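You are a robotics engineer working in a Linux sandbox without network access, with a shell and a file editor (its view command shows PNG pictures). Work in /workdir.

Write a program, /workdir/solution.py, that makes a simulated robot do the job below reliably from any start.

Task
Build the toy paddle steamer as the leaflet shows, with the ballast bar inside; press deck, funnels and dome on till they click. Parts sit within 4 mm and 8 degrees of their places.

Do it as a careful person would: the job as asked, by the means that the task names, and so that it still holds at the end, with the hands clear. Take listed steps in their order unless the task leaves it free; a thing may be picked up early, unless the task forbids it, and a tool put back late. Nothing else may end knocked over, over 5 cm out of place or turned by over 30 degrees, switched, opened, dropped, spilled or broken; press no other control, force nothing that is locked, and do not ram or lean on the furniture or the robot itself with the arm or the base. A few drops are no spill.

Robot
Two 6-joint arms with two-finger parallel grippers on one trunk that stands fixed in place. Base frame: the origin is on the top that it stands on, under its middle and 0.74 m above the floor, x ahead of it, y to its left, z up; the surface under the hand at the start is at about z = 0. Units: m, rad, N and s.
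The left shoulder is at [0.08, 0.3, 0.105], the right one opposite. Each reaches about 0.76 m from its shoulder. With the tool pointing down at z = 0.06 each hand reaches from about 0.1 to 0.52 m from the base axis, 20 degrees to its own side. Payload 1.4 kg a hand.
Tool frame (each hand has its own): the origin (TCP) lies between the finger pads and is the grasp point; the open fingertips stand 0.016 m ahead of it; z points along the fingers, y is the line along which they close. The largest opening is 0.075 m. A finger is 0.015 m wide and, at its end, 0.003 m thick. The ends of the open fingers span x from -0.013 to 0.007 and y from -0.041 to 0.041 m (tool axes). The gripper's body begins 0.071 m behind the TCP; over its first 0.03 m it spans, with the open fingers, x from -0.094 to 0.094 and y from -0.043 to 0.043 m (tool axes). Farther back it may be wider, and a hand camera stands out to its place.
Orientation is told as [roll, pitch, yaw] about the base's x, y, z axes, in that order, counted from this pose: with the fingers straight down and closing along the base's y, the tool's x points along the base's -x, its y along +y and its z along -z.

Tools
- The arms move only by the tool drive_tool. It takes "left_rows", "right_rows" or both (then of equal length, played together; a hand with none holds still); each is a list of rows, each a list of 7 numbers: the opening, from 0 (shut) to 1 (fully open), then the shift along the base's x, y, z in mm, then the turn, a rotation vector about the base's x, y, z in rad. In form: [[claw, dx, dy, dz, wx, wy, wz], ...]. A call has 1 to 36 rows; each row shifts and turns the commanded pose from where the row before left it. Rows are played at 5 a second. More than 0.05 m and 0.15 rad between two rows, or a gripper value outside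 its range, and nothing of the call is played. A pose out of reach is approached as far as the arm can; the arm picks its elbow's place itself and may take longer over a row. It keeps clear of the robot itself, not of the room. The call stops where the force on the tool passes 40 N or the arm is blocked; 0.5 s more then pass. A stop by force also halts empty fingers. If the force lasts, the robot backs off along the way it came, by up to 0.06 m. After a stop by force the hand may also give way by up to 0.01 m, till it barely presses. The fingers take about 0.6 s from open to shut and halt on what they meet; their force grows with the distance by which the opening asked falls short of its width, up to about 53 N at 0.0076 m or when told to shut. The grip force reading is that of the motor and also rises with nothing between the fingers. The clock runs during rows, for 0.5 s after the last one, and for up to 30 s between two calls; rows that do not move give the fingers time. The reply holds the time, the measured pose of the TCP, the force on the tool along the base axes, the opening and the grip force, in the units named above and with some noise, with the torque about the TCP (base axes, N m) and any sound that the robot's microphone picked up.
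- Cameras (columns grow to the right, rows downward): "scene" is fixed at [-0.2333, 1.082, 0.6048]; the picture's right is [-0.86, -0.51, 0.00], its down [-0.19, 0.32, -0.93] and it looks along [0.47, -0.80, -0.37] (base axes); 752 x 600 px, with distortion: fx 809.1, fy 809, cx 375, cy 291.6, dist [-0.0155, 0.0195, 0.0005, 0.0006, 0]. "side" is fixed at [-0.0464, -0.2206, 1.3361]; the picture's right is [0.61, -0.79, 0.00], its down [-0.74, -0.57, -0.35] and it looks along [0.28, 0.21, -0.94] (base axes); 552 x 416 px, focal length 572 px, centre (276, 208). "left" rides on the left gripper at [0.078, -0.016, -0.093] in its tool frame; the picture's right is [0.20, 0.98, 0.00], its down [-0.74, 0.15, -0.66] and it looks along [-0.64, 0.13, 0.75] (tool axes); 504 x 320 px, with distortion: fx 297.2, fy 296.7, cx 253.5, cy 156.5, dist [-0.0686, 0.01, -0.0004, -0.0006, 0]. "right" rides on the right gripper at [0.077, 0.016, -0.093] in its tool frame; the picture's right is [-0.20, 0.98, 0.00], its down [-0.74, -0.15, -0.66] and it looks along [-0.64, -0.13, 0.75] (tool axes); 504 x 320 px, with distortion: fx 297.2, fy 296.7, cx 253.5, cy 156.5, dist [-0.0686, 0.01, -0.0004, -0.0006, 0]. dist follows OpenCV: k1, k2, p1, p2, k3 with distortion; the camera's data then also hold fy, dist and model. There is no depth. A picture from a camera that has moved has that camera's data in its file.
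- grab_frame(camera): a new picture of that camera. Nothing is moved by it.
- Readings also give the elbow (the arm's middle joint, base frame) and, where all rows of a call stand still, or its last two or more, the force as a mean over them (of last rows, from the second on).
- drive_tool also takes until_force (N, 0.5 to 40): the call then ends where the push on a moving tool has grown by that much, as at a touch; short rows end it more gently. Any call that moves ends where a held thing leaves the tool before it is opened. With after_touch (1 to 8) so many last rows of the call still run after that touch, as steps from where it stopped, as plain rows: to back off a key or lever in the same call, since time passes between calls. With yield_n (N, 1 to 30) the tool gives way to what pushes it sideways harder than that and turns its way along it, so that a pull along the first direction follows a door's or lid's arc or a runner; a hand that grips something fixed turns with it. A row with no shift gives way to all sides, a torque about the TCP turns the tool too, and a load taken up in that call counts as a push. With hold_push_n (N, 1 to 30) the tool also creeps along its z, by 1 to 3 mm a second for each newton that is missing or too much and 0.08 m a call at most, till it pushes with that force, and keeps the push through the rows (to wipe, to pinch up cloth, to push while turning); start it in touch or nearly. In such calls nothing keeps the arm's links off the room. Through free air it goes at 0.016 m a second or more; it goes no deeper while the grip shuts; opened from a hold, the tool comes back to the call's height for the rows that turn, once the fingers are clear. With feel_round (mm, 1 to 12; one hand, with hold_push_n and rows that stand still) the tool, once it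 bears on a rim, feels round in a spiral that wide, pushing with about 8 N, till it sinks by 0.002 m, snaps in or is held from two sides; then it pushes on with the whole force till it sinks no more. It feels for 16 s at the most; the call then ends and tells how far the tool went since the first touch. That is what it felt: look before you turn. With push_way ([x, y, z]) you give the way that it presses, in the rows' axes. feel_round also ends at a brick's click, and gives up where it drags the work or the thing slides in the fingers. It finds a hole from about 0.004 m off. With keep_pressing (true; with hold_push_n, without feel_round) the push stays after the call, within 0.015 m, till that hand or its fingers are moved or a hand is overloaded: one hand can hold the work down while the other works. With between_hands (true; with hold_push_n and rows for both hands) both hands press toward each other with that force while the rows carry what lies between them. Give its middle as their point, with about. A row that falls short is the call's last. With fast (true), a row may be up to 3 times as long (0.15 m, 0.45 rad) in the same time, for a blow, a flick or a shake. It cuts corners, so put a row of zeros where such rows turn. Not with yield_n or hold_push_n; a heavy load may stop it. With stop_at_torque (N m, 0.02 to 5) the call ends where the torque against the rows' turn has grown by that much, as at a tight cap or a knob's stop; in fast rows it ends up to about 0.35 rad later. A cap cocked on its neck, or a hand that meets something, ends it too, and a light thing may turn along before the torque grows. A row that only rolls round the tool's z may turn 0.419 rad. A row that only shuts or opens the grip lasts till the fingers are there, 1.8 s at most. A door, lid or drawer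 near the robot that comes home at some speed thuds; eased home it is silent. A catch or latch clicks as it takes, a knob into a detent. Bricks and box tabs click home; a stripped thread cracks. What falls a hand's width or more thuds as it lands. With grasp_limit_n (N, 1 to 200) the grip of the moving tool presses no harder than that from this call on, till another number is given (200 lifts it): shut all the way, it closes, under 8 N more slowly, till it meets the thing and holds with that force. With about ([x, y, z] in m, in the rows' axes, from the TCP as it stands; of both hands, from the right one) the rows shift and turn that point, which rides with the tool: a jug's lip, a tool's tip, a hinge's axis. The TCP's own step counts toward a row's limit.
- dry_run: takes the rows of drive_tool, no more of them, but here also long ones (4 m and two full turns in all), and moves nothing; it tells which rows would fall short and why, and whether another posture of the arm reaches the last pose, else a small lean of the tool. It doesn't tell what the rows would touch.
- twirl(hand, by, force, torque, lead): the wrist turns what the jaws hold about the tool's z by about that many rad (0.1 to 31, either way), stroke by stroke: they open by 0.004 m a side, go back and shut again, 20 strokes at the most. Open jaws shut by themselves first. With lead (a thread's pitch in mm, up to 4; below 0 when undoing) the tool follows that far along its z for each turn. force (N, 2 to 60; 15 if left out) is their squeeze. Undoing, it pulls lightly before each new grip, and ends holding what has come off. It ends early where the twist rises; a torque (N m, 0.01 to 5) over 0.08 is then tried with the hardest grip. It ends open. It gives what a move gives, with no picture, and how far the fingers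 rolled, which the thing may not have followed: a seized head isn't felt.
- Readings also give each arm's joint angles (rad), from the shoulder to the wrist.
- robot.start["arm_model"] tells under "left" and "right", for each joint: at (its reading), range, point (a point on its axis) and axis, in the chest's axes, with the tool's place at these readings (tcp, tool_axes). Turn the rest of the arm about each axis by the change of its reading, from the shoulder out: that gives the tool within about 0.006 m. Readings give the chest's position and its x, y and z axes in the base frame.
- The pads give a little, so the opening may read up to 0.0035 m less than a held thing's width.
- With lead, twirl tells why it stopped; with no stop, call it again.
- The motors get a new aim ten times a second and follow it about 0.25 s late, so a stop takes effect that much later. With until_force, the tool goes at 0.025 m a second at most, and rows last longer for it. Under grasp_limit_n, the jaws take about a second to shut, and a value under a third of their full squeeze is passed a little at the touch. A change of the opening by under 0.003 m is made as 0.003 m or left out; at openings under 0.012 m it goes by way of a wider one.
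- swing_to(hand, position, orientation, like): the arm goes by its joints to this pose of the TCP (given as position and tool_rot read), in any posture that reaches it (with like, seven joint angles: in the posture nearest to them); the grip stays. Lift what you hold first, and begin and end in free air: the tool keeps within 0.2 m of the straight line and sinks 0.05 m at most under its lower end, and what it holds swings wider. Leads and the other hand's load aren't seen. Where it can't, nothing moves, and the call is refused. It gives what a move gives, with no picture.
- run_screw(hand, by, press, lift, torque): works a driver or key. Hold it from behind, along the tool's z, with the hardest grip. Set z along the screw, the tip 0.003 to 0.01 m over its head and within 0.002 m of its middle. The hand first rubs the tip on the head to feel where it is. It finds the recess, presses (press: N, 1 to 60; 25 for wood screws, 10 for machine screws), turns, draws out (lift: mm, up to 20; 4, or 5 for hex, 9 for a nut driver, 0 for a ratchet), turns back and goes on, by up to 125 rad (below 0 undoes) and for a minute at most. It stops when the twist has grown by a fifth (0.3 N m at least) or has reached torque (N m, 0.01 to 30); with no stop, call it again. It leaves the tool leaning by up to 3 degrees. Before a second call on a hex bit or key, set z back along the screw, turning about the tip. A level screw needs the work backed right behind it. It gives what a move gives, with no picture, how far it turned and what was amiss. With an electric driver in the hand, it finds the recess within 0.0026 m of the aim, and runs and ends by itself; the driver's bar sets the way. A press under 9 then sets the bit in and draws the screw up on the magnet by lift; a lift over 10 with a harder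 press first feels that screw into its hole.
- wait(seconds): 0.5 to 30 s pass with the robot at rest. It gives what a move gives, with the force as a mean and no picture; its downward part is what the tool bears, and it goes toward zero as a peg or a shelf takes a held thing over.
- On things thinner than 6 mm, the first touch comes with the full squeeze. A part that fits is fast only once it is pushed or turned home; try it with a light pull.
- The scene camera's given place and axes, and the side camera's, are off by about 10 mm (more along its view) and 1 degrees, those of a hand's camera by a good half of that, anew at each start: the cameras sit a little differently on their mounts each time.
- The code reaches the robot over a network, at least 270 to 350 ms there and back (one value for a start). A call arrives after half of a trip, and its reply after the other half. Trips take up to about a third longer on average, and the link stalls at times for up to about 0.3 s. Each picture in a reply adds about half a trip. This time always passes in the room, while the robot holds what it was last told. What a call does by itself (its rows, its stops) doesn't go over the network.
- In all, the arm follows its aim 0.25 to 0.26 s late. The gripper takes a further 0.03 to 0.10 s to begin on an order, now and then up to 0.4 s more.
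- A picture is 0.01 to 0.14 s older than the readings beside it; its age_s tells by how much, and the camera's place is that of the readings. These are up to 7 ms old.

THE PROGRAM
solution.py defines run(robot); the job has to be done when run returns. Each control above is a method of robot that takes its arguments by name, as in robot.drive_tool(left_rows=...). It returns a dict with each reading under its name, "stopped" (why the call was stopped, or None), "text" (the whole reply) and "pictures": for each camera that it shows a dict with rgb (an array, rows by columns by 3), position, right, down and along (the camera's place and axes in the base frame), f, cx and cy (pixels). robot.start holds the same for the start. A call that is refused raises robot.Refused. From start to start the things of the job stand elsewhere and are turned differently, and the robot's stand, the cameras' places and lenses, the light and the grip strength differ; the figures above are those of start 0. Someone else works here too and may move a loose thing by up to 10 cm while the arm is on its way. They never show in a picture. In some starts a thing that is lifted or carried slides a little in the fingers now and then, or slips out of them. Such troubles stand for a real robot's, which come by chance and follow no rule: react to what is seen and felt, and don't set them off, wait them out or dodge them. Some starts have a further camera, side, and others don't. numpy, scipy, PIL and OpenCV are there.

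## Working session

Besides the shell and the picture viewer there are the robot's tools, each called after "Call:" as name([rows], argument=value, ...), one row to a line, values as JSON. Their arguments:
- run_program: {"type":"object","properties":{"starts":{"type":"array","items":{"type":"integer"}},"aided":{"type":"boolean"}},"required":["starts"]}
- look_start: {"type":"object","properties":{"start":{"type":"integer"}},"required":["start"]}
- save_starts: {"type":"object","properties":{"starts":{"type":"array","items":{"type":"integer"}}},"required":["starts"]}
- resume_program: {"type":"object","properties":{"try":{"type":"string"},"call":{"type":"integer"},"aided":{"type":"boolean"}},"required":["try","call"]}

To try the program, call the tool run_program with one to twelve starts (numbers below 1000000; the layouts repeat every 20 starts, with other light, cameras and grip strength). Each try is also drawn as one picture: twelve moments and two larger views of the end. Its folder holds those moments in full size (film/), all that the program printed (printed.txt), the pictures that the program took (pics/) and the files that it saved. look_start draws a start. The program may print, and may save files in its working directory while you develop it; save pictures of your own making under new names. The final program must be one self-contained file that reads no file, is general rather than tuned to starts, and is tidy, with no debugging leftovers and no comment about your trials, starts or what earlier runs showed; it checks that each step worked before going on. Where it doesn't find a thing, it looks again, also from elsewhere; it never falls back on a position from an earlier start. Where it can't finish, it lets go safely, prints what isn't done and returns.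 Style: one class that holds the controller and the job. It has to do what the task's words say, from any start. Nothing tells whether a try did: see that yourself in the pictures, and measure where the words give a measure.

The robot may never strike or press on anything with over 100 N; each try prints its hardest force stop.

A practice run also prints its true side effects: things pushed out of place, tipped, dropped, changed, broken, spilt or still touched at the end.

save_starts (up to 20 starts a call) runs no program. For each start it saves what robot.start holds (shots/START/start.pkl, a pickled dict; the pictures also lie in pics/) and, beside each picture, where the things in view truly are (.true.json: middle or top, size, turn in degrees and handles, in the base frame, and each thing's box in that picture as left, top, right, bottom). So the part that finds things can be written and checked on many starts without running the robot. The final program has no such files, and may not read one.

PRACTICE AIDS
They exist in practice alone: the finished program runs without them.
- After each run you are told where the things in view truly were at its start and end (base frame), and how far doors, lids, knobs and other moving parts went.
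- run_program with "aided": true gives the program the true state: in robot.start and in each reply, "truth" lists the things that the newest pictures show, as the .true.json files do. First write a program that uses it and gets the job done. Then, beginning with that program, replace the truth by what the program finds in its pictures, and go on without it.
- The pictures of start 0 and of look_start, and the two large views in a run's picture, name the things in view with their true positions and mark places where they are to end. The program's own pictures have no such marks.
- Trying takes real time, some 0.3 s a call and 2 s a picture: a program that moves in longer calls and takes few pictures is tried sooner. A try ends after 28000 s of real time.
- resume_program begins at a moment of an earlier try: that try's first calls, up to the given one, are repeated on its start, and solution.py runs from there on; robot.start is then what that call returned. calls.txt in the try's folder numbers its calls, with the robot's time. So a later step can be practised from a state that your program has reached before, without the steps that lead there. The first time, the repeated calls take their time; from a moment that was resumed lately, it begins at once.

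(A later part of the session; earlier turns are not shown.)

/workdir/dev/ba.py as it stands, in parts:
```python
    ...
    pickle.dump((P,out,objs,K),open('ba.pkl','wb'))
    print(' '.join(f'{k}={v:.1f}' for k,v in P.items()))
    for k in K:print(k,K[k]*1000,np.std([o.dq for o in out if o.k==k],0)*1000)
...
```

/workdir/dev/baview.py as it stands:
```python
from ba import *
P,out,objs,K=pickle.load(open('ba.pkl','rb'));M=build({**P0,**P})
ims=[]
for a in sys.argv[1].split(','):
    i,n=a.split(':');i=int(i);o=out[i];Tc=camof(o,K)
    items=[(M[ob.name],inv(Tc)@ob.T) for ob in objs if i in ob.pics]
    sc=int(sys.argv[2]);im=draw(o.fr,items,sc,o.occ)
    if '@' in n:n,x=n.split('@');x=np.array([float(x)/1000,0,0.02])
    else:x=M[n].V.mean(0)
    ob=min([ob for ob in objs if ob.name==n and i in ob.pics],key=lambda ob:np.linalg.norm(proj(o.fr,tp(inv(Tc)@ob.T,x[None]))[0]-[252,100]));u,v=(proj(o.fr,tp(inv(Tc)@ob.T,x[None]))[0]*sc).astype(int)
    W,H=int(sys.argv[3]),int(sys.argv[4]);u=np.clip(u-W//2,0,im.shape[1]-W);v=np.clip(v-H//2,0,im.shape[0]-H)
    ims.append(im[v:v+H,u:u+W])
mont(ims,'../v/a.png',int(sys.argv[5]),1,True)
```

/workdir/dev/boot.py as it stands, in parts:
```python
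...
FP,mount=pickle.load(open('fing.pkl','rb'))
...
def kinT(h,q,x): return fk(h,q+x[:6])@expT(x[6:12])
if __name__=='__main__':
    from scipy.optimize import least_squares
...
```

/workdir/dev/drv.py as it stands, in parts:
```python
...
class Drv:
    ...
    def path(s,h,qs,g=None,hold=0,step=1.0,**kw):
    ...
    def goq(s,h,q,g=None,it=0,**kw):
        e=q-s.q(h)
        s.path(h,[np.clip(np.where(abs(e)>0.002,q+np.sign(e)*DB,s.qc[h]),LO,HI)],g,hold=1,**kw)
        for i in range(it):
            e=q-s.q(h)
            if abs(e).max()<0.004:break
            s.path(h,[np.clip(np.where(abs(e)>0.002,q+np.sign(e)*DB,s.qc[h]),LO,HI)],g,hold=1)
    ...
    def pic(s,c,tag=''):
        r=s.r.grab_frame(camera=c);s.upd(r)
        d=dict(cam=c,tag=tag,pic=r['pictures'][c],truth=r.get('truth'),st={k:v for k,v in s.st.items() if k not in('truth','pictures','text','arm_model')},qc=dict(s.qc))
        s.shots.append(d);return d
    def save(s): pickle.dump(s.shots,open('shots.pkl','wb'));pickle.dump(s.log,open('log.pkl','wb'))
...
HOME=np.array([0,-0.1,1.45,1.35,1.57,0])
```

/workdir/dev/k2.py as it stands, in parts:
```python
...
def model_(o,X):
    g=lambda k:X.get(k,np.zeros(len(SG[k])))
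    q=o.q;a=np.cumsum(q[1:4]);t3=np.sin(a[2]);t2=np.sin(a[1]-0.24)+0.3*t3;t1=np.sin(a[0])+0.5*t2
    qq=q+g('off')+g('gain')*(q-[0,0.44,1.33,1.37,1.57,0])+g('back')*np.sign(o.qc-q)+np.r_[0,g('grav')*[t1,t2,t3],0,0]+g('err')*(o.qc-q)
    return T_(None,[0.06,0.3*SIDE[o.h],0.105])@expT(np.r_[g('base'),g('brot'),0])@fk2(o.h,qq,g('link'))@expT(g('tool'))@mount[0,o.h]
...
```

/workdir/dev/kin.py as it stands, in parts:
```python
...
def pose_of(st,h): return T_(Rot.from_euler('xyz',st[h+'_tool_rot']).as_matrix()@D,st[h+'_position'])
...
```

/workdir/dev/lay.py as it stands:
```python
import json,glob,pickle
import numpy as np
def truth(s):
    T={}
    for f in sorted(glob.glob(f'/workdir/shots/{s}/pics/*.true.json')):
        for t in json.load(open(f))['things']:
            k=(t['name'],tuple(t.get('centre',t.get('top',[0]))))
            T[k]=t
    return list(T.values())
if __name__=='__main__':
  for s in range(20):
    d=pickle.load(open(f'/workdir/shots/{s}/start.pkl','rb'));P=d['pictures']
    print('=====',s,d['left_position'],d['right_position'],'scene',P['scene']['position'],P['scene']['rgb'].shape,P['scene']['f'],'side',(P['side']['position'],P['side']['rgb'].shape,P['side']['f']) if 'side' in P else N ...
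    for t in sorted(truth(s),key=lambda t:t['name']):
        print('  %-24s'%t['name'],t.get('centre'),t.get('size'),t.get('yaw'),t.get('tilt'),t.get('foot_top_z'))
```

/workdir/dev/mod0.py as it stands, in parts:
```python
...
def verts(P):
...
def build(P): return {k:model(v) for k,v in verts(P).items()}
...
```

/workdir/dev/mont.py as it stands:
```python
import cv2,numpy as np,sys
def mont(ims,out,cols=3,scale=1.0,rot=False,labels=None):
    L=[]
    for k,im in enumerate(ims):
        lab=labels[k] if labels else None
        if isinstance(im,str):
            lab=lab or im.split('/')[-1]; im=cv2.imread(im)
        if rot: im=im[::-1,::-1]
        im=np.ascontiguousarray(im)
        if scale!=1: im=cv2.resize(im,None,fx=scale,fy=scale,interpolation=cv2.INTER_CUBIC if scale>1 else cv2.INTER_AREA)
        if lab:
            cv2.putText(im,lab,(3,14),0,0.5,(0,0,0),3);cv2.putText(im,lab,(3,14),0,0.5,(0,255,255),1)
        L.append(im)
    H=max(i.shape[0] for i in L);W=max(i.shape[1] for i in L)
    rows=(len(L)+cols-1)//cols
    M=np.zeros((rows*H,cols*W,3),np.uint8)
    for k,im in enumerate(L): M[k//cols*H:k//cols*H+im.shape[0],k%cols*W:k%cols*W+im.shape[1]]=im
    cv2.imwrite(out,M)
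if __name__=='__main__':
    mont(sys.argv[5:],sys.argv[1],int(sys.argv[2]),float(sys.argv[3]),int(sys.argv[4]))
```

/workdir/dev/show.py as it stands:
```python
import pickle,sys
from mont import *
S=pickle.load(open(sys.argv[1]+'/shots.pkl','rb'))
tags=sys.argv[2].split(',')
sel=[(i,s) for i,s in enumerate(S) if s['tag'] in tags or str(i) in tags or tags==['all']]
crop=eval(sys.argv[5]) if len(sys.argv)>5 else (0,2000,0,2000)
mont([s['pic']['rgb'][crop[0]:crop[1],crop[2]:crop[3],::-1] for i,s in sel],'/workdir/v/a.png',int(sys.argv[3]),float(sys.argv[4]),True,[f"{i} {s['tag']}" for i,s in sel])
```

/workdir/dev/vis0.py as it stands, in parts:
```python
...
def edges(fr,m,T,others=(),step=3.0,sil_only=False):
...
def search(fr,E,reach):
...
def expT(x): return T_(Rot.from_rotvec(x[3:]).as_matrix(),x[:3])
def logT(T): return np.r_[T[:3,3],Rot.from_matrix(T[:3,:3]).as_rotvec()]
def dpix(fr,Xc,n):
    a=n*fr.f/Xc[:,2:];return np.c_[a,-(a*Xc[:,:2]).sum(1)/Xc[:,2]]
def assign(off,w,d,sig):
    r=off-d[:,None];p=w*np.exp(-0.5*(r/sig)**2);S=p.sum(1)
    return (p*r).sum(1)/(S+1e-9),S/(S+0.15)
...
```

```bash
cd /workdir/dev; cat >> k2.py <<'E'
if 1:
    L=pickle.load(open('../runs/006_start0/log.pkl','rb'));A=[];B=[]
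    for h,qc,st in L[:48]:
        q=ik(h,pose_of(st,h));T=model_(NS(h=h,q=q,qc=qc),X)@inv(mount[0,h])
        J=jac(h,q);tau=np.array([80,80,80,10,10,10])*(qc-q)
        print((T[:3,3]*1000).round(1),[round(float(tp(T,np.array([[x,0,0.0135]]))[0,2]*1000),1) for x in(-.0068,.0059)],st[h+'_force'],-(J.T@np.r_[st[h+'_force'],st[h+'_moment']]),tau)
E
python3 k2.py off,base,brot,back,tool | head -50
```

```text
left 81.4 rms [0.5 0.5 0.4 2.4 2.3 1.4] {'off': [-3.5, 21.9, -5.7, 61.3, -14.9, -33.9], 'base': [11.4, -0.8, -5.8], 'brot': [-1.7, -23.5], 'back': [-3.4, -1.8, -0.3, -0.9, -0.5, 2.6], 'tool': [0.4, 0.2, 0.1, -3.1, 1.2, 0.2]}
right 68.3 rms [0.6 0.3 0.5 5.  6.2 7.8] {'off': [-6.7, 14.3, -8.0, 26.5, -17.1, 16.7], 'base': [3.5, -1.6, -5.3], 'brot': [0.6, -15.7], 'back': [-2.7, -1.2, -0.6, -0.6, -0.4, 2.1], 'tool': [0.5, 0.0, -0.4, 2.7, -0.1, 0.2]}
[ 335.  -299.2  246.1] [236.8, 231.3] [1.7, 1.3, 4.2] [-0.29  0.78  1.36  0.62  0.3  -0.18] [-0.64 -0.02  1.34 -0.22  0.13 -0.18]
[ 325.7 -201.1   33. ] [19.2, 19.7] [-0.4, -0.7, 1.4] [ 0.07  0.28  0.02 -0.26 -0.09  0.1 ] [ 0.25  0.79  0.53 -0.12 -0.08  0.12]
[ 325.9 -203.    38.3] [24.6, 25.0] [-0.5, -0.4, -3.7] [-0.04 -0.97 -0.86  0.07  0.04  0.11] [-0.34 -1.55 -1.87  0.11  0.14  0.14]
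[ 330.2 -202.    36.2] [22.7, 22.8] [1.8, 0.4, 1.7] [ 0.04  0.54  0.88  0.33 -0.03  0.04] [ 0.02  1.04  0.59 -0.1   0.02 -0.01]
[ 331.3 -201.6   34.8] [21.3, 21.3] [0.7, 0.1, 2.3] [ 0.05  0.6   0.61  0.01 -0.03 -0.01] [ 0.01  1.32  0.85 -0.11  0.01 -0.02]
[ 331.7 -201.6   33. ] [19.5, 19.5] [-0.7, 0.6, 2.5] [-0.25  0.6   0.3  -0.25  0.12 -0.01] [ 0.04  1.73  0.8  -0.11  0.01 -0.02]
[ 331.6 -199.4   29.7] [16.2, 16.1] [-0.7, -0.1, 3.1] [-0.05  0.71  0.31 -0.37  0.05  0.  ] [-0.13  1.54  0.95 -0.1   0.01 -0.02]
[ 331.6 -199.6   26.7] [13.3, 13.2] [0.8, 0.6, 3.2] [-0.09  0.91  0.92  0.08  0.07 -0.01] [-0.09  1.59  0.91 -0.1   0.01 -0.01]
[ 332.2 -199.6   23.4] [10.0, 9.9] [0.3, 0.1, 3.4] [ 0.    0.87  0.69 -0.14  0.01 -0.  ] [-0.04  1.43  1.04 -0.1   0.01 -0.  ]
[ 333.  -201.1   23.1] [9.7, 9.6] [1.1, 1.4, 5.9] [-0.3   1.6   1.53  0.01  0.12 -0.01] [ 0.02  1.96  1.94 -0.28  0.01 -0.02]
[ 332.4 -199.6   22.7] [9.3, 9.2] [2.2, 1.4, 10.5] [-0.16  2.91  2.76  0.06  0.04 -0.03] [-0.01  2.58  2.71 -0.45  0.01 -0.02]
[ 332.3 -199.2   22.5] [9.1, 9.0] [3.0, 0.0, 15.9] [ 0.3   4.41  3.91 -0.08 -0.05  0.05] [-0.13  3.21  3.54 -0.63  0.01 -0.02]
[ 332.1 -199.1   22.3] [8.9, 8.8] [3.7, 1.0, 19.6] [ 0.08  5.42  4.91 -0.04  0.03  0.02] [-0.17  4.21  4.25 -0.83  0.01 -0.02]
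[ 332.  -199.3   21.9] [8.5, 8.3] [3.6, 0.9, 23.1] [ 0.14  6.33  5.56 -0.19  0.08 -0.02] [-0.07  5.6   4.47 -0.96  0.03 -0.01]
[ 331.5 -199.5   21.4] [8.0, 7.9] [2.8, 0.5, 24.2] [ 0.15  6.52  5.42 -0.5   0.06  0.01] [-0.1   6.31  5.4  -1.2   0.02 -0.01]
[ 326.3 -203.1   69.4] [55.7, 56.2] [-0.8, 0.3, -3.1] [-0.14 -0.76 -0.72  0.08  0.1  -0.04] [ 0.03 -1.33 -1.47  0.12  0.01  0.  ]
[ 328.1 -203.7   36.2] [22.7, 22.7] [5.0, 2.3, -0.1] [ 0.01  0.28  1.71  1.26 -0.07  0.12] [ 0.29 -1.77  0.81 -0.1   0.01 -0.25]
[ 326.4 -204.7   34.7] [21.2, 21.2] [-5.0, -2.2, -1.3] [ 0.19 -0.65 -2.02 -1.23  0.13 -0.33] [-0.34  1.58 -1.69  0.13  0.03 -0.15]
[ 331.4 -203.1   34.6] [21.2, 21.0] [1.1, 1.4, 3.1] [-0.28  0.87  1.17  0.29 -0.03  0.07] [ 0.08  0.44  1.28 -0.13  0.03 -0.03]
[ 332.3 -202.4   33.1] [19.7, 19.6] [1.0, 0.4, 2.4] [-0.03  0.66  0.84  0.18 -0.17  0.07] [ 0.03  0.83  1.4  -0.13  0.03 -0.04]
[ 331.9 -202.8   30.3] [16.9, 16.7] [-0.7, -0.5, 2.6] [ 0.05  0.55  0.22 -0.31 -0.14 -0.01] [ 0.04  1.19  1.05 -0.11  0.02 -0.04]
[ 331.8 -200.9   27.6] [14.2, 14.0] [0.7, 0.1, 3.1] [ 0.02  0.78  0.82  0.03 -0.15  0.05] [-0.05  1.21  1.13 -0.1   0.02 -0.05]
[ 331.6 -201.1   25.3] [11.9, 11.7] [0.0, -0.5, 2.6] [ 0.14  0.63  0.46 -0.13 -0.14 -0.  ] [-0.03  1.4   1.15 -0.13  0.02 -0.04]
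[ 331.5 -201.    23.5] [10.1, 9.9] [-0.2, 1.4, 6.5] [-0.4   1.68  1.53 -0.03 -0.02  0.01] [-0.07  1.59  1.35 -0.17  0.02 -0.05]
[ 331.5 -200.9   23.2] [9.8, 9.6] [1.8, 1.9, 9.3] [-0.34  2.61  2.85  0.45 -0.18  0.11] [-0.09  2.22  2.24 -0.36  0.02 -0.05]
[ 331.7 -201.1   23. ] [9.6, 9.4] [1.2, 2.4, 13.2] [-0.57  3.55  3.55  0.27 -0.24  0.12] [-0.02  2.88  3.13 -0.56  0.02 -0.04]
[ 331.7 -201.3   22.7] [9.2, 9.2] [1.3, 2.3, 16.3] [-0.5   4.38  4.26  0.26 -0.4   0.1 ] [-0.35  3.69  3.71 -0.72 -0.06 -0.05]
[ 331.6 -201.2   22.4] [8.9, 8.9] [-0.6, 3.1, 19.4] [-0.88  5.11  4.54 -0.05 -0.31 -0.  ] [-0.6   4.71  4.45 -0.93 -0.1  -0.07]
[ 331.5 -201.1   21.9] [8.4, 8.4] [-1.8, 2.4, 24.2] [-0.84  6.22  5.09 -0.46 -0.44 -0.02] [-0.69  5.91  5.01 -1.11 -0.12 -0.08]
[ 329.9 -201.8   20.2] [6.7, 6.7] [-3.7, 2.1, 27.7] [-1.    6.94  5.22 -0.94 -0.48 -0.04] [-0.86  7.13  5.06 -1.27 -0.15 -0.1 ]
[ 325.8 -204.3   70.2] [56.6, 56.8] [-0.4, 0.8, -3.8] [-0.29 -0.92 -0.79  0.14  0.23  0.03] [-0.72 -0.91 -1.41  0.1  -0.14 -0.08]
[ 358.7 -171.3   36.2] [27.4, 21.5] [5.0, 3.4, 0.4] [-0.48  0.41  1.99  1.32  0.27  0.01] [-0.78 -1.94  1.52 -0.21  0.14  0.23]
[ 359.1 -170.9   36.7] [27.9, 22.0] [5.3, 3.5, 0.5] [-0.43  0.46  2.12  1.4   0.24 -0.03] [-0.82 -1.8   1.45 -0.18  0.12  0.15]
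[ 360.2 -169.5   34.3] [25.6, 19.6] [0.7, -0.1, 2.7] [ 0.06  0.78  0.95  0.26 -0.05  0.07] [-0.47  0.95  0.91 -0.12 -0.03 -0.  ]
[ 360.1 -169.7   32.2] [23.6, 17.5] [0.5, 0.4, 3.0] [-0.09  0.9   1.07  0.31  0.04  0.02] [-0.34  1.42  0.65 -0.11 -0.01  0.02]
[ 361.6 -168.9   29.6] [21.0, 14.9] [0.0, 0.2, 3.3] [-0.13  0.99  1.01  0.25  0.06  0.05] [-0.4   1.1   1.06 -0.1  -0.02  0.01]
[ 361.1 -169.1   26.3] [17.6, 11.6] [0.0, 0.6, 2.6] [-0.21  0.75  0.81  0.19  0.1  -0.  ] [-0.39  1.16  0.95 -0.11 -0.01  0.02]
[ 361.  -168.6   24.7] [16.0, 10.0] [0.7, 0.0, 3.7] [0.03 1.08 1.24 0.33 0.   0.05] [-0.54  1.34  1.27 -0.18 -0.02  0.01]
[ 361.7 -168.8   24.4] [15.9, 9.8] [-1.8, -0.3, 6.6] [-0.16  1.81  1.32  0.02  0.08 -0.01] [-0.43  1.8   1.71 -0.26 -0.02  0.01]
[ 361.7 -168.4   24.2] [15.7, 9.6] [-0.4, -0.7, 9.3] [ 0.12  2.66  2.46  0.42 -0.04  0.03] [-0.54  2.65  2.51 -0.45 -0.02  0.01]
[ 362.4 -167.8   23.9] [15.4, 9.2] [-2.6, -1.1, 15.9] [-0.02  4.55  3.77  0.48 -0.03  0.01] [-0.57  3.61  3.02 -0.56 -0.02  0.01]
[ 367.  -166.1   23.7] [15.5, 9.1] [-5.2, -1.8, 16.5] [-0.18  4.57  3.08 -0.02  0.05  0.02] [-0.49  4.36  3.34 -0.46 -0.02  0.  ]
[ 371.  -164.4   23.2] [15.3, 8.6] [-5.9, -2.6, 17.1] [-0.06  4.78  3.02 -0.07  0.01  0.05] [-0.41  5.33  3.67 -0.4  -0.    0.02]
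[ 376.9 -161.6   23. ] [15.5, 8.5] [-7.1, -2.7, 20.0] [-0.18  5.74  3.64  0.08  0.03  0.03] [-0.6   6.1   4.09 -0.26 -0.04 -0.01]
[ 383.2 -158.9   21.1] [13.9, 6.7] [-7.5, -3.0, 22.2] [-0.16  6.57  4.26  0.36  0.02  0.05] [-0.5   6.39  4.36 -0.06 -0.02 -0.01]
[ 356.4 -170.5   69.5] [60.6, 54.8] [-0.9, -1.3, -1.9] [ 0.2  -0.55 -0.94 -0.39 -0.08  0.09] [-0.56 -0.35 -1.41  0.16 -0.02  0.01]
[ 327.2 -201.9   46.1] [32.4, 32.7] [-6.5, -1.2, -2.3] [-0.24 -0.92 -2.41 -1.39  0.07 -0.12] [-0.48  1.41 -1.56  0.15 -0.15 -0.14]
[ 302.6 -201.8   80.2] [65.8, 67.7] [0.8, -1.1, 2.4] [ 0.3   0.63  0.54 -0.07 -0.17  0.12] [0.28 1.29 0.44 0.19 0.14 0.11]
```

```bash
cd /workdir/dev; cp ba.pkl ba0.pkl; cat > ba2.py <<'E'
from boot import *
import sys,os
KS=np.r_[[.05]*6,[.001]*3,[.003]*3,[.01]*3,[.02]*2,[.004]*6];NK=len(KS)
def kinT(o,x):
    b=np.array([0.06,0.3*SIDE[o.h],0.105])
    return T_(None,b)@expT(np.r_[x[12:17],0])@T_(None,-b)@fk(o.h,o.q+o.dq+x[:6]+x[17:]*o.sg)@expT(x[6:12])@mount[o.k]
def camof(o,K): return kinT(o,K[o.k])
def ba(P,out,objs,K,sched,free,dqs=0.002,psig=1.0):
    ks=list(K);N=len(free);i_o=N;i_k=i_o+6*len(objs);i_p=i_k+NK*len(ks);tot=i_p+6*len(out);Pp=dict(P)
    for reach,sig in sched:
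        M=build(P);H=np.zeros((tot,tot));b=np.zeros(tot);dV={k:[] for k in M}
        for j,nm in enumerate(free):
            for k,v in verts({**P,nm:P[nm]+0.1}).items():
                d=(np.vstack([a for _,a in v])/1000-M[k].V)*10
                if abs(d).max()>1e-9:dV[k].append((j,d))
        st=[]
        for pi,o in enumerate(out):
            Tc=camof(o,K);Jk=np.array([logT(inv(Tc)@kinT(o,K[o.k]+1e-5*e))/1e-5 for e in np.eye(NK)]).T
            ids=[j for j,ob in enumerate(objs) if pi in ob.pics];items=[(M[objs[j].name],inv(Tc)@objs[j].T) for j in ids];ws=[]
            for a,j in enumerate(ids):
                m,T=items[a];E=edges(o.fr,m,T,items[:a]+items[a+1:]+o.occ)
                if len(E.X)<5:continue
                off,ww=search(o.fr,E,reach);r,W=assign(off,ww,np.zeros(len(off)),sig);ws.append(np.c_[W,r]);W=W*np.where(E.clean,1,0.2)
                Xc=tp(T,E.X);g=dpix(o.fr,Xc,E.n);go=g@T[:3,:3];Jc=-np.c_[g,np.cross(Xc,g)]@Jk
                cols=[((d[E.ev[:,0]]*(1-E.t[:,None])+d[E.ev[:,1]]*E.t[:,None])*go).sum(1) for _,d in dV[objs[j].name]]
                J=np.column_stack(cols+[go,np.cross(E.X,go),Jc,Jc[:,:6]])
                idx=np.r_[[jj for jj,_ in dV[objs[j].name]],i_o+6*j+np.arange(6),i_k+NK*ks.index(o.k)+np.arange(NK),i_p+6*pi+np.arange(6)].astype(int)
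                W=W*0.2/sig**2;H[np.ix_(idx,idx)]+=J.T@(J*W[:,None]);b[idx]+=J.T@(W*r)
            if ws:ws=np.vstack(ws);o.sc=ws[:,0].mean();st.append((o.sc,np.sqrt((ws[:,0]*ws[:,1]**2).sum()/(ws[:,0].sum()+1e-9))))
        sg=np.r_[[psig]*N,np.concatenate([ob.sig for ob in objs]),np.tile(KS,len(ks)),[dqs]*(6*len(out))]
        x=np.r_[[P[k]-Pp[k] for k in free],np.concatenate([logT(inv(ob.T0)@ob.T) for ob in objs]),np.concatenate([K[k] for k in ks]),np.concatenate([o.dq for o in out])]
        dx=np.linalg.solve(H+np.diag(1/sg**2),b-x/sg**2)*1.2
        for j,nm in enumerate(free):P[nm]+=dx[j]
        for j,ob in enumerate(objs):ob.T=ob.T@expT(dx[i_o+6*j:][:6])
        for j,k in enumerate(ks):K[k]=K[k]+dx[i_k+NK*j:][:NK]
        for j,o in enumerate(out):o.dq=o.dq+dx[i_p+6*j:][:6]
        print(reach,sig,np.mean(st,0),flush=True)
if __name__=='__main__':
    if sys.argv[1]=='init':
        from scipy.optimize import least_squares
        P,out,objs,K=pickle.load(open('ba0.pkl','rb'));R=pickle.load(open('k1.pkl','rb'))
        for o,r in zip(out,R):o.sg=np.sign(r.qc-r.q);o.dq=np.zeros(6);o.Tm=r.Tc;o.sc=r.sc
        for k in K:K[k]=least_squares(lambda x:np.concatenate([logT(inv(o.Tm@T_(None,[0,0,.18]))@kinT(o,x*KS)@T_(None,[0,0,.18]))/np.repeat([.0007,.005],3) for o in out if o.k==k and o.sc>.6]+[x]),np.zeros(NK),loss='soft_l1').x*KS
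        P.update(c_l=31,c_w=11,c_t=2.5,h_lw=27)
    else:P,out,objs,K=pickle.load(open('ba.pkl','rb'));P={**P0,**P};exec(sys.argv[1])
    ba(P,out,objs,K,((6,2),(4,1.5),(4,1),(4,1),(3,1),(3,.7),(3,.7),(3,.7)),list(P))
    pickle.dump((P,out,objs,K),open('ba.pkl','wb'))
    print(' '.join(f'{k}={v:.1f}' for k,v in P.items()))
    for k in K:print(k,K[k]*1000,np.std([o.dq for o in out if o.k==k],0)*1000)
    for ob in objs:print(ob.name,logT(inv(ob.T0)@ob.T)*1000)
E
time python3 ba2.py init; sed -i 's/from ba import/from ba2 import/' baview.py; python3 baview.py 31:hull@0,32:hull@0,34:hull@20,29:hull@-50 3 760 500 2
```

```text
6 2 [0.82 0.86]
4 1.5 [0.82 0.57]
4 1 [0.79 0.5 ]
4 1 [0.79 0.48]
3 1 [0.79 0.47]
3 0.7 [0.75 0.42]
3 0.7 [0.75 0.41]
3 0.7 [0.75 0.41]
h_top=36.4 h_w=37.6 h_in=29.9 h_s=-96.0 h_si=-89.1 h_b=84.4 h_fl=5.1 h_led=26.5 h_lw=26.8 h_tip=147.2 h_b1x=107.7 h_b1y=33.4 h_b2x=132.9 h_b2y=19.2 h_so=115.7 h_sr=8.7 h_sh=4.1 h_st=55.0 f_end=-140.9 f_x=-126.3 f_g=4.5 f_p=14.7 f_yi=28.6 f_yo=36.9 f_z0=15.8 f_z1=28.8 f_z2=42.0 c_x=-2.1 c_l=30.8 c_w=10.8 c_t=2.9 c_h=11.8 c_g=14.1 s_z0=24.4 s_z1=30.5 s_x0=-94.5 s_x1=83.9 d_l=86.1 d_w=28.9 d_h=11.0 d_x0=-69.2 d_r0=5.7 d_h0=30.1 d_x1=-33.9 d_x2=6.1 d_r=3.9 d_h1=59.4 d_x3=74.3 d_r3=3.9 d_h3=22.2 d_c=-0.1 k_l=52.1 k_w=23.1 k_h=27.6 k_x1=-38.9 k_x2=1.2 k_r=4.3 k_ws=19.0 k_ww=6.4 k_z0=7.8 k_z1=19.6 r_l=55.0 r_w=26.0 r_h=8.5 r_x1=-39.0 r_x2=1.1 r_r=4.2 r_bx=36.0 r_bw=6.9 r_bh=19.4 r_c=-0.0 w_w=15.9 w_h=29.6 w_r=3.9 w_t=36.5 w_ww=10.9 w_z0=17.3 w_z1=26.1 u_r=10.9 u_h=43.6 u_z0=26.7 u_z1=35.9 u_r0=4.2 u_r1=10.7 o_r=18.9 o_h=8.2 o_h1=13.0 o_h2=16.1 o_t=18.3 b_r=10.0 b_h=25.9 b_z0=5.3 b_z1=5.4 b_z2=18.7 b_z3=20.6 b_ri=4.6 l_R=11.6 l_r=5.1 m_r=3.7 m_z0=52.6 m_z1=65.6 m_r1=7.7 m_r2=6.0 m_z2=75.1 m_t=79.8 m_r3=3.0 p_r=24.0 p_yo=26.1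 p_yi=22.9 p_ar=4.1 p_al=39.5 a_l=29.6 a_w=9.7 a_h=14.6 m_hr=9.9 m_hh=15.4 p_pr=23.6 p_pt=0.6
(0, 'left') [ -2.89  17.13   2.03  57.02 -14.92 -34.31   0.55   0.01   0.38  -3.2    1.24   0.12  13.81  -1.1   -4.52  -1.08 -22.4   -3.27  -1.17   0.03  -0.75  -0.9    1.73] [1.   1.17 1.04 0.99 1.4  1.08]
(0, 'right') [ -7.91  11.77   5.25  13.27 -17.3   16.77   0.53   0.01   0.01   3.08   0.71   0.06   4.3   -1.18  -1.69  -0.64 -14.18  -2.56  -1.17  -0.36  -0.46  -0.86   1.77] [1.07 1.2  0.83 1.   0.58 1.02]
ballast [ 0.25  0.2   0.24 -0.05 -0.08  2.74]
wheel [ 0.2  -0.14 -0.34  0.41  7.54  0.78]
cabin [ 0.09 -0.06  0.06 -0.06  0.67  4.36]
roof [ 0.23 -0.05 -0.55  0.61  0.73  0.73]
house [  0.01   0.09  -0.14   4.58   6.51 158.58]
buoy [ 0.17  0.09 -0.06 -0.    0.07 -1.21]
barrel [ 0.01  0.07  0.03  0.1  -0.05  0.09]
mast [ 0.18  0.07  0.12 -0.19 -0.56 -0.13]
deck [ 0.01  0.06 -0.17  0.3   0.74  0.11]
funnel [  0.29  -0.56   0.31 -23.15  -2.96  -0.02]
funnel [ 0.42  0.63 -0.13 21.24  3.18 -0.01]
dome [-0.09 -0.16  0.29 -0.09 -0.07 -0.25]
hull [-1.46 -0.06  0.67  0.13  0.21  0.21]
real	0m27.882s
user	0m46.592s
sys	0m1.098s
```

View /workdir/v/a.png

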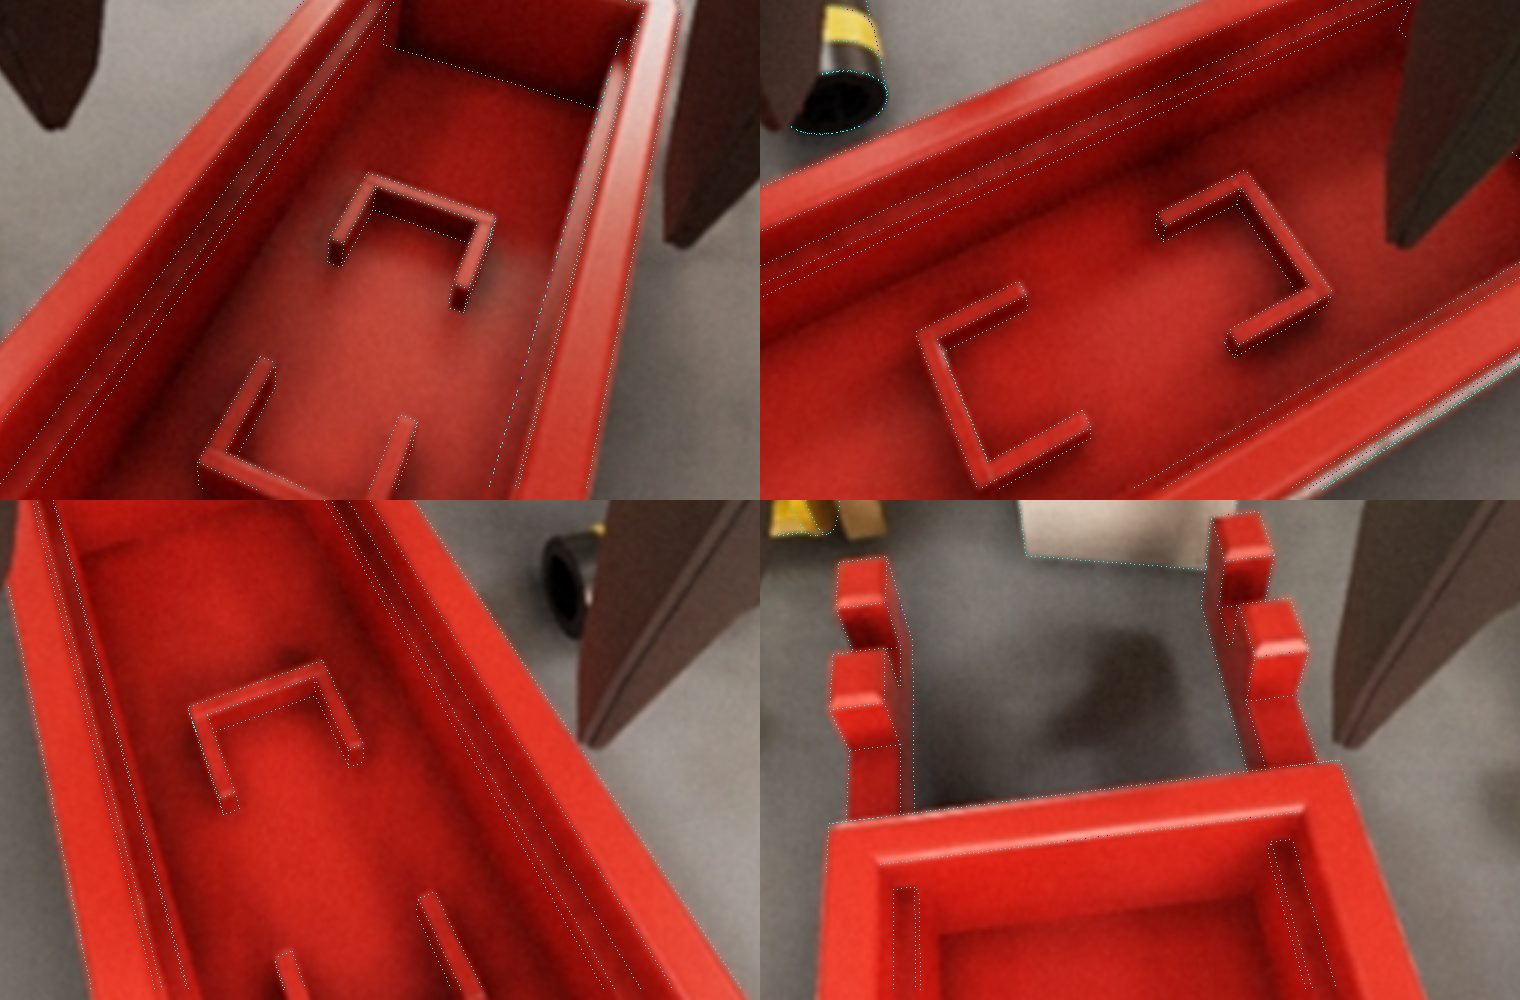

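```bash
cd /workdir/dev; python3 baview.py 17:deck@-20,16:deck@-30,52:roof@36,53:roof@36,72:house,71:house,57:dome,56:dome,47:mast,48:mast,22:funnel,24:funnel,7:ballast,8:ballast,3:wheel,0:wheel 4 380 290 4
```

```text
(no output)
```

View /workdir/v/a.png

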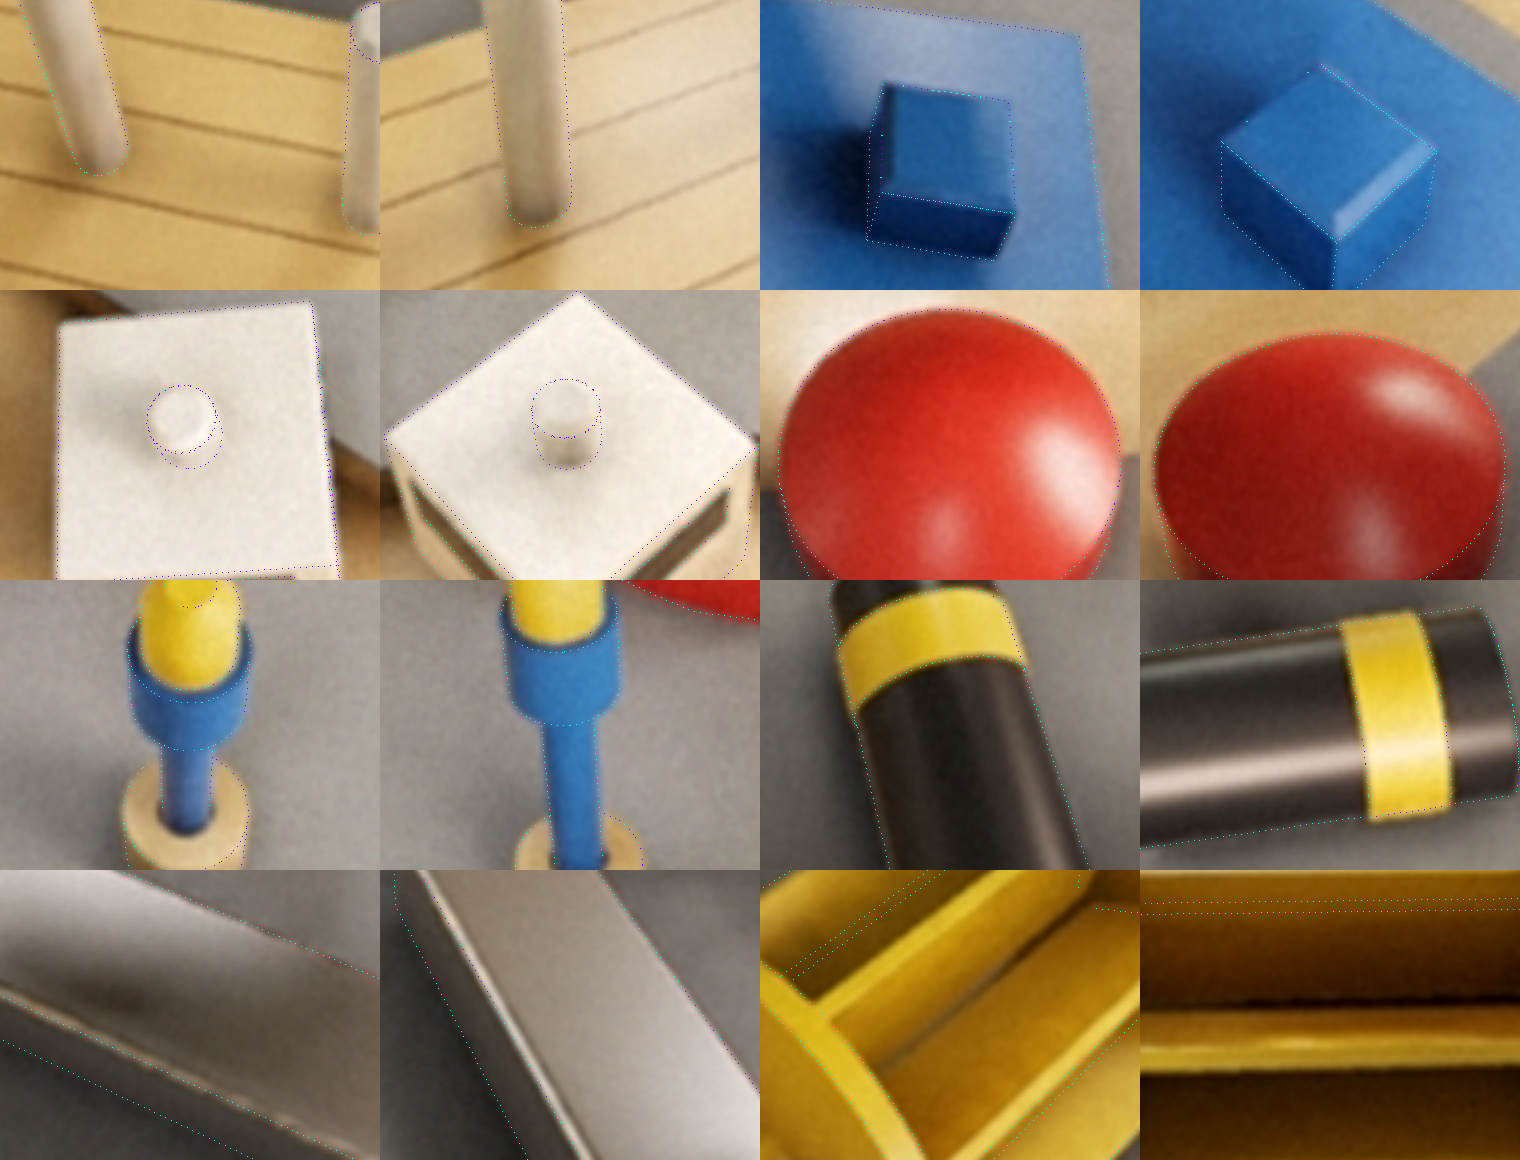

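```bash
cd /workdir/dev; python3 baview.py 0:wheel,1:wheel,2:wheel,3:wheel,4:wheel,9:wheel,7:ballast,9:ballast 2 380 340 4; cp ../v/a.png ../v/b.png; python3 baview.py 52:barrel,47:barrel,67:buoy,66:buoy,27:funnel,32:funnel,21:funnel,20:funnel,51:roof,54:roof,42:roof,43:roof 4 380 290 4
```

```text
(no output)
```

View /workdir/v/b.png

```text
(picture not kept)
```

```bash
cd /workdir; python3 dev/show.py runs/005_start18 32,33,34,35,36 5 2 "(0,160,175,325)"; cp v/a.png v/c.png;  python3 dev/show.py runs/004_start0 60,61,62,66,67 5 2 "(0,160,175,325)"; cp v/a.png v/d.png; python3 dev/show.py runs/004_start0 20,21,22,23,24 5 2 "(0,160,175,325)"; python3 dev/mont.py v/a.png 1 1 0 v/c.png v/d.png v/a.png
```

```text
(no output)
```

View /workdir/v/a.png

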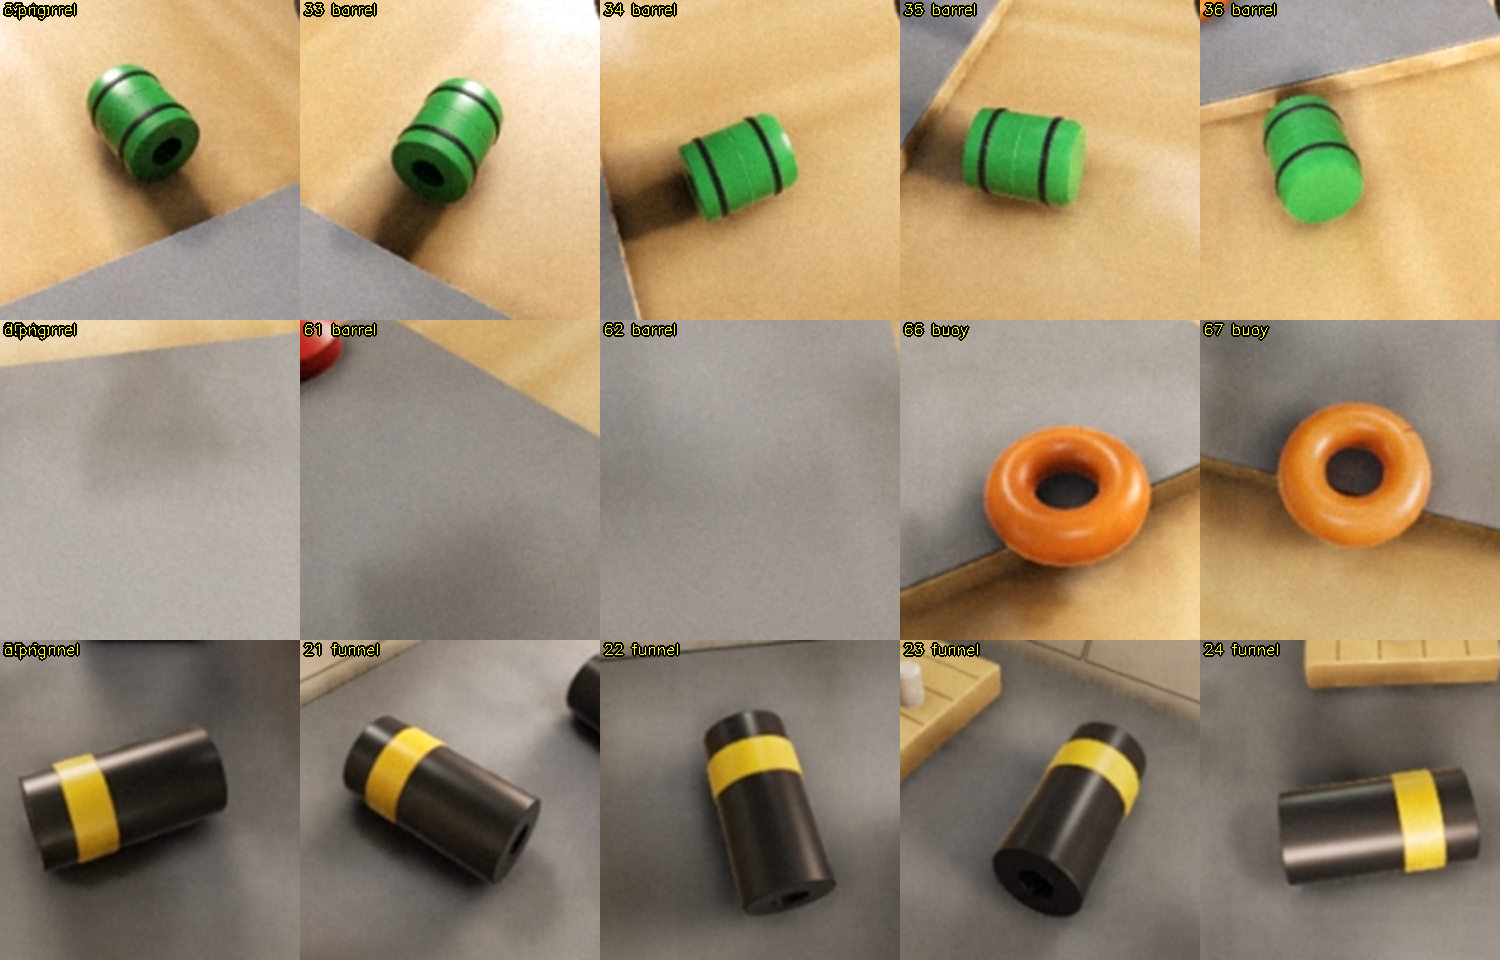

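```bash
cd /workdir; python3 - <<'E'
import pickle,sys
sys.path.insert(0,'dev')
from mont import *
ims=[];lab=[]
for s in (1,3,7,8,11,17):
    d=pickle.load(open(f'shots/{s}/start.pkl','rb'));im=d['pictures']['scene']['rgb'][...,::-1];ims.append(cv2.resize(im,(500,400),interpolation=cv2.INTER_AREA));lab.append(str(s))
mont(ims,'v/a.png',3,1,False,lab)
print({tuple(pickle.load(open(f'shots/{s}/start.pkl','rb'))['chest position']) for s in range(20)}, cv2.__version__, np.__version__)
E
```

```text
{(-0.0, 0.0, 0.1049), (0.0, -0.0001, 0.1051), (0.0, -0.0, 0.105), (0.0002, 0.0, 0.105), (0.0001, -0.0, 0.1051), (0.0001, -0.0001, 0.105), (-0.0002, 0.0, 0.1049), (0.0001, -0.0001, 0.1051), (0.0001, -0.0001, 0.1049), (0.0001, 0.0001, 0.105), (-0.0001, 0.0, 0.105), (0.0, -0.0003, 0.1049), (0.0, -0.0001, 0.105), (0.0002, 0.0002, 0.1049), (0.0001, 0.0001, 0.1051), (-0.0001, 0.0, 0.1051)} 4.12.0 2.3.5
```

View /workdir/v/a.png

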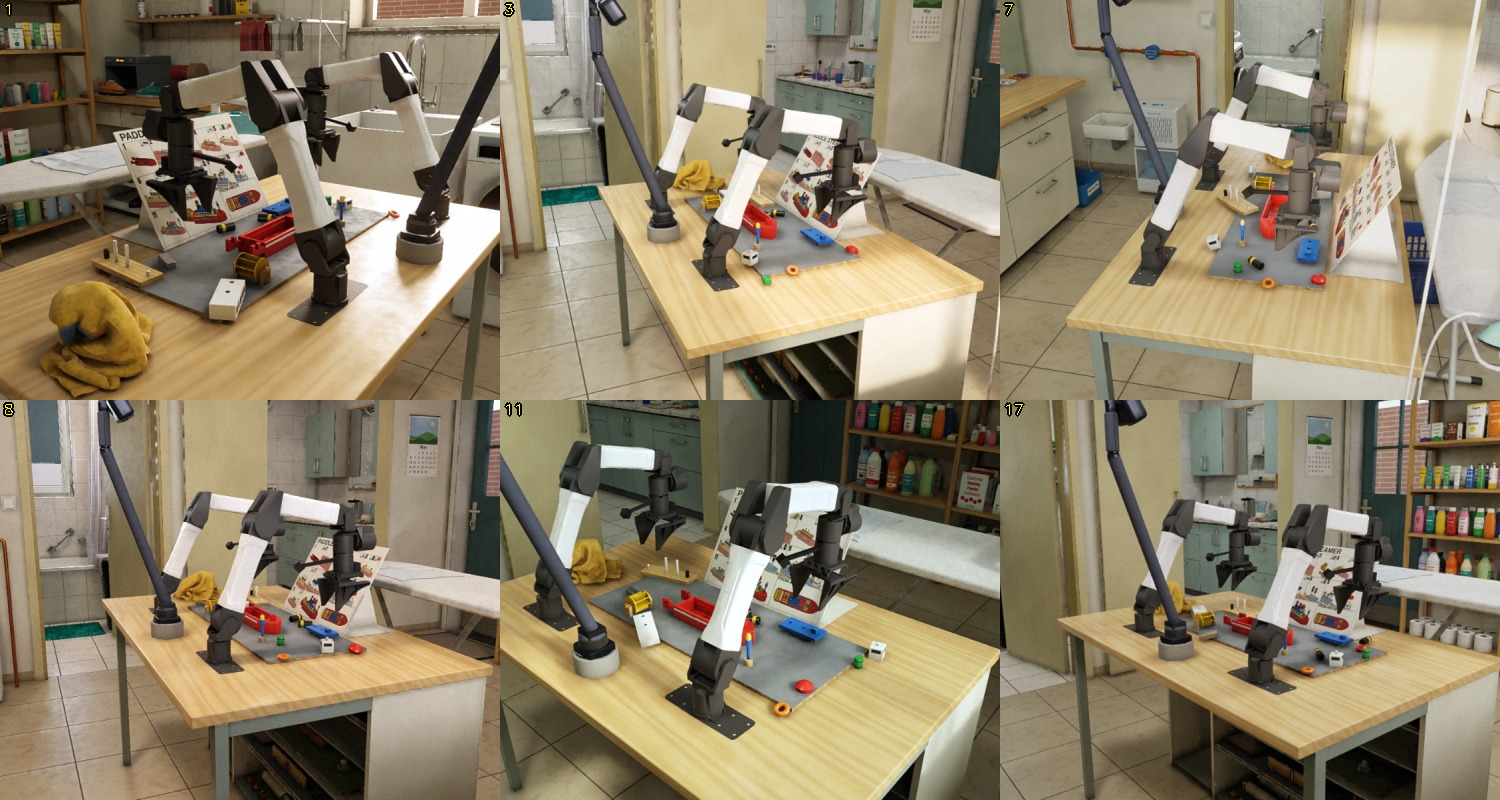

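```bash
cd /workdir; cat > solution.py <<'E'
import sys
sys.path.insert(0,'/workdir/dev')
from drv import *
def run(robot):
    d=Drv(robot);h='left'
    try:
        d.goq(h,HOME)
        q0=np.array([0.39,0.33,1.58,1.25,1.57,-0.5])
        d.goq(h,q0);d.pic(h,'0')
        for j in range(6):
            for a in ((-20,-16,-12,-8,-4,10,6,2,-2,-6,100,0) if j in(0,5) else (-20,-15,-8,10,5,-2)):
                q=d.qc[h].copy();e=q0[j]+a/1000-d.q(h)[j];q[j]=q0[j]+a/1000+np.sign(e)*np.array([7,21,15,15,15,14])[j]/1000
                d.path(h,[q],hold=2);d.pic(h,str(j))
    finally: d.save()
E
```

```text
(no output)
```

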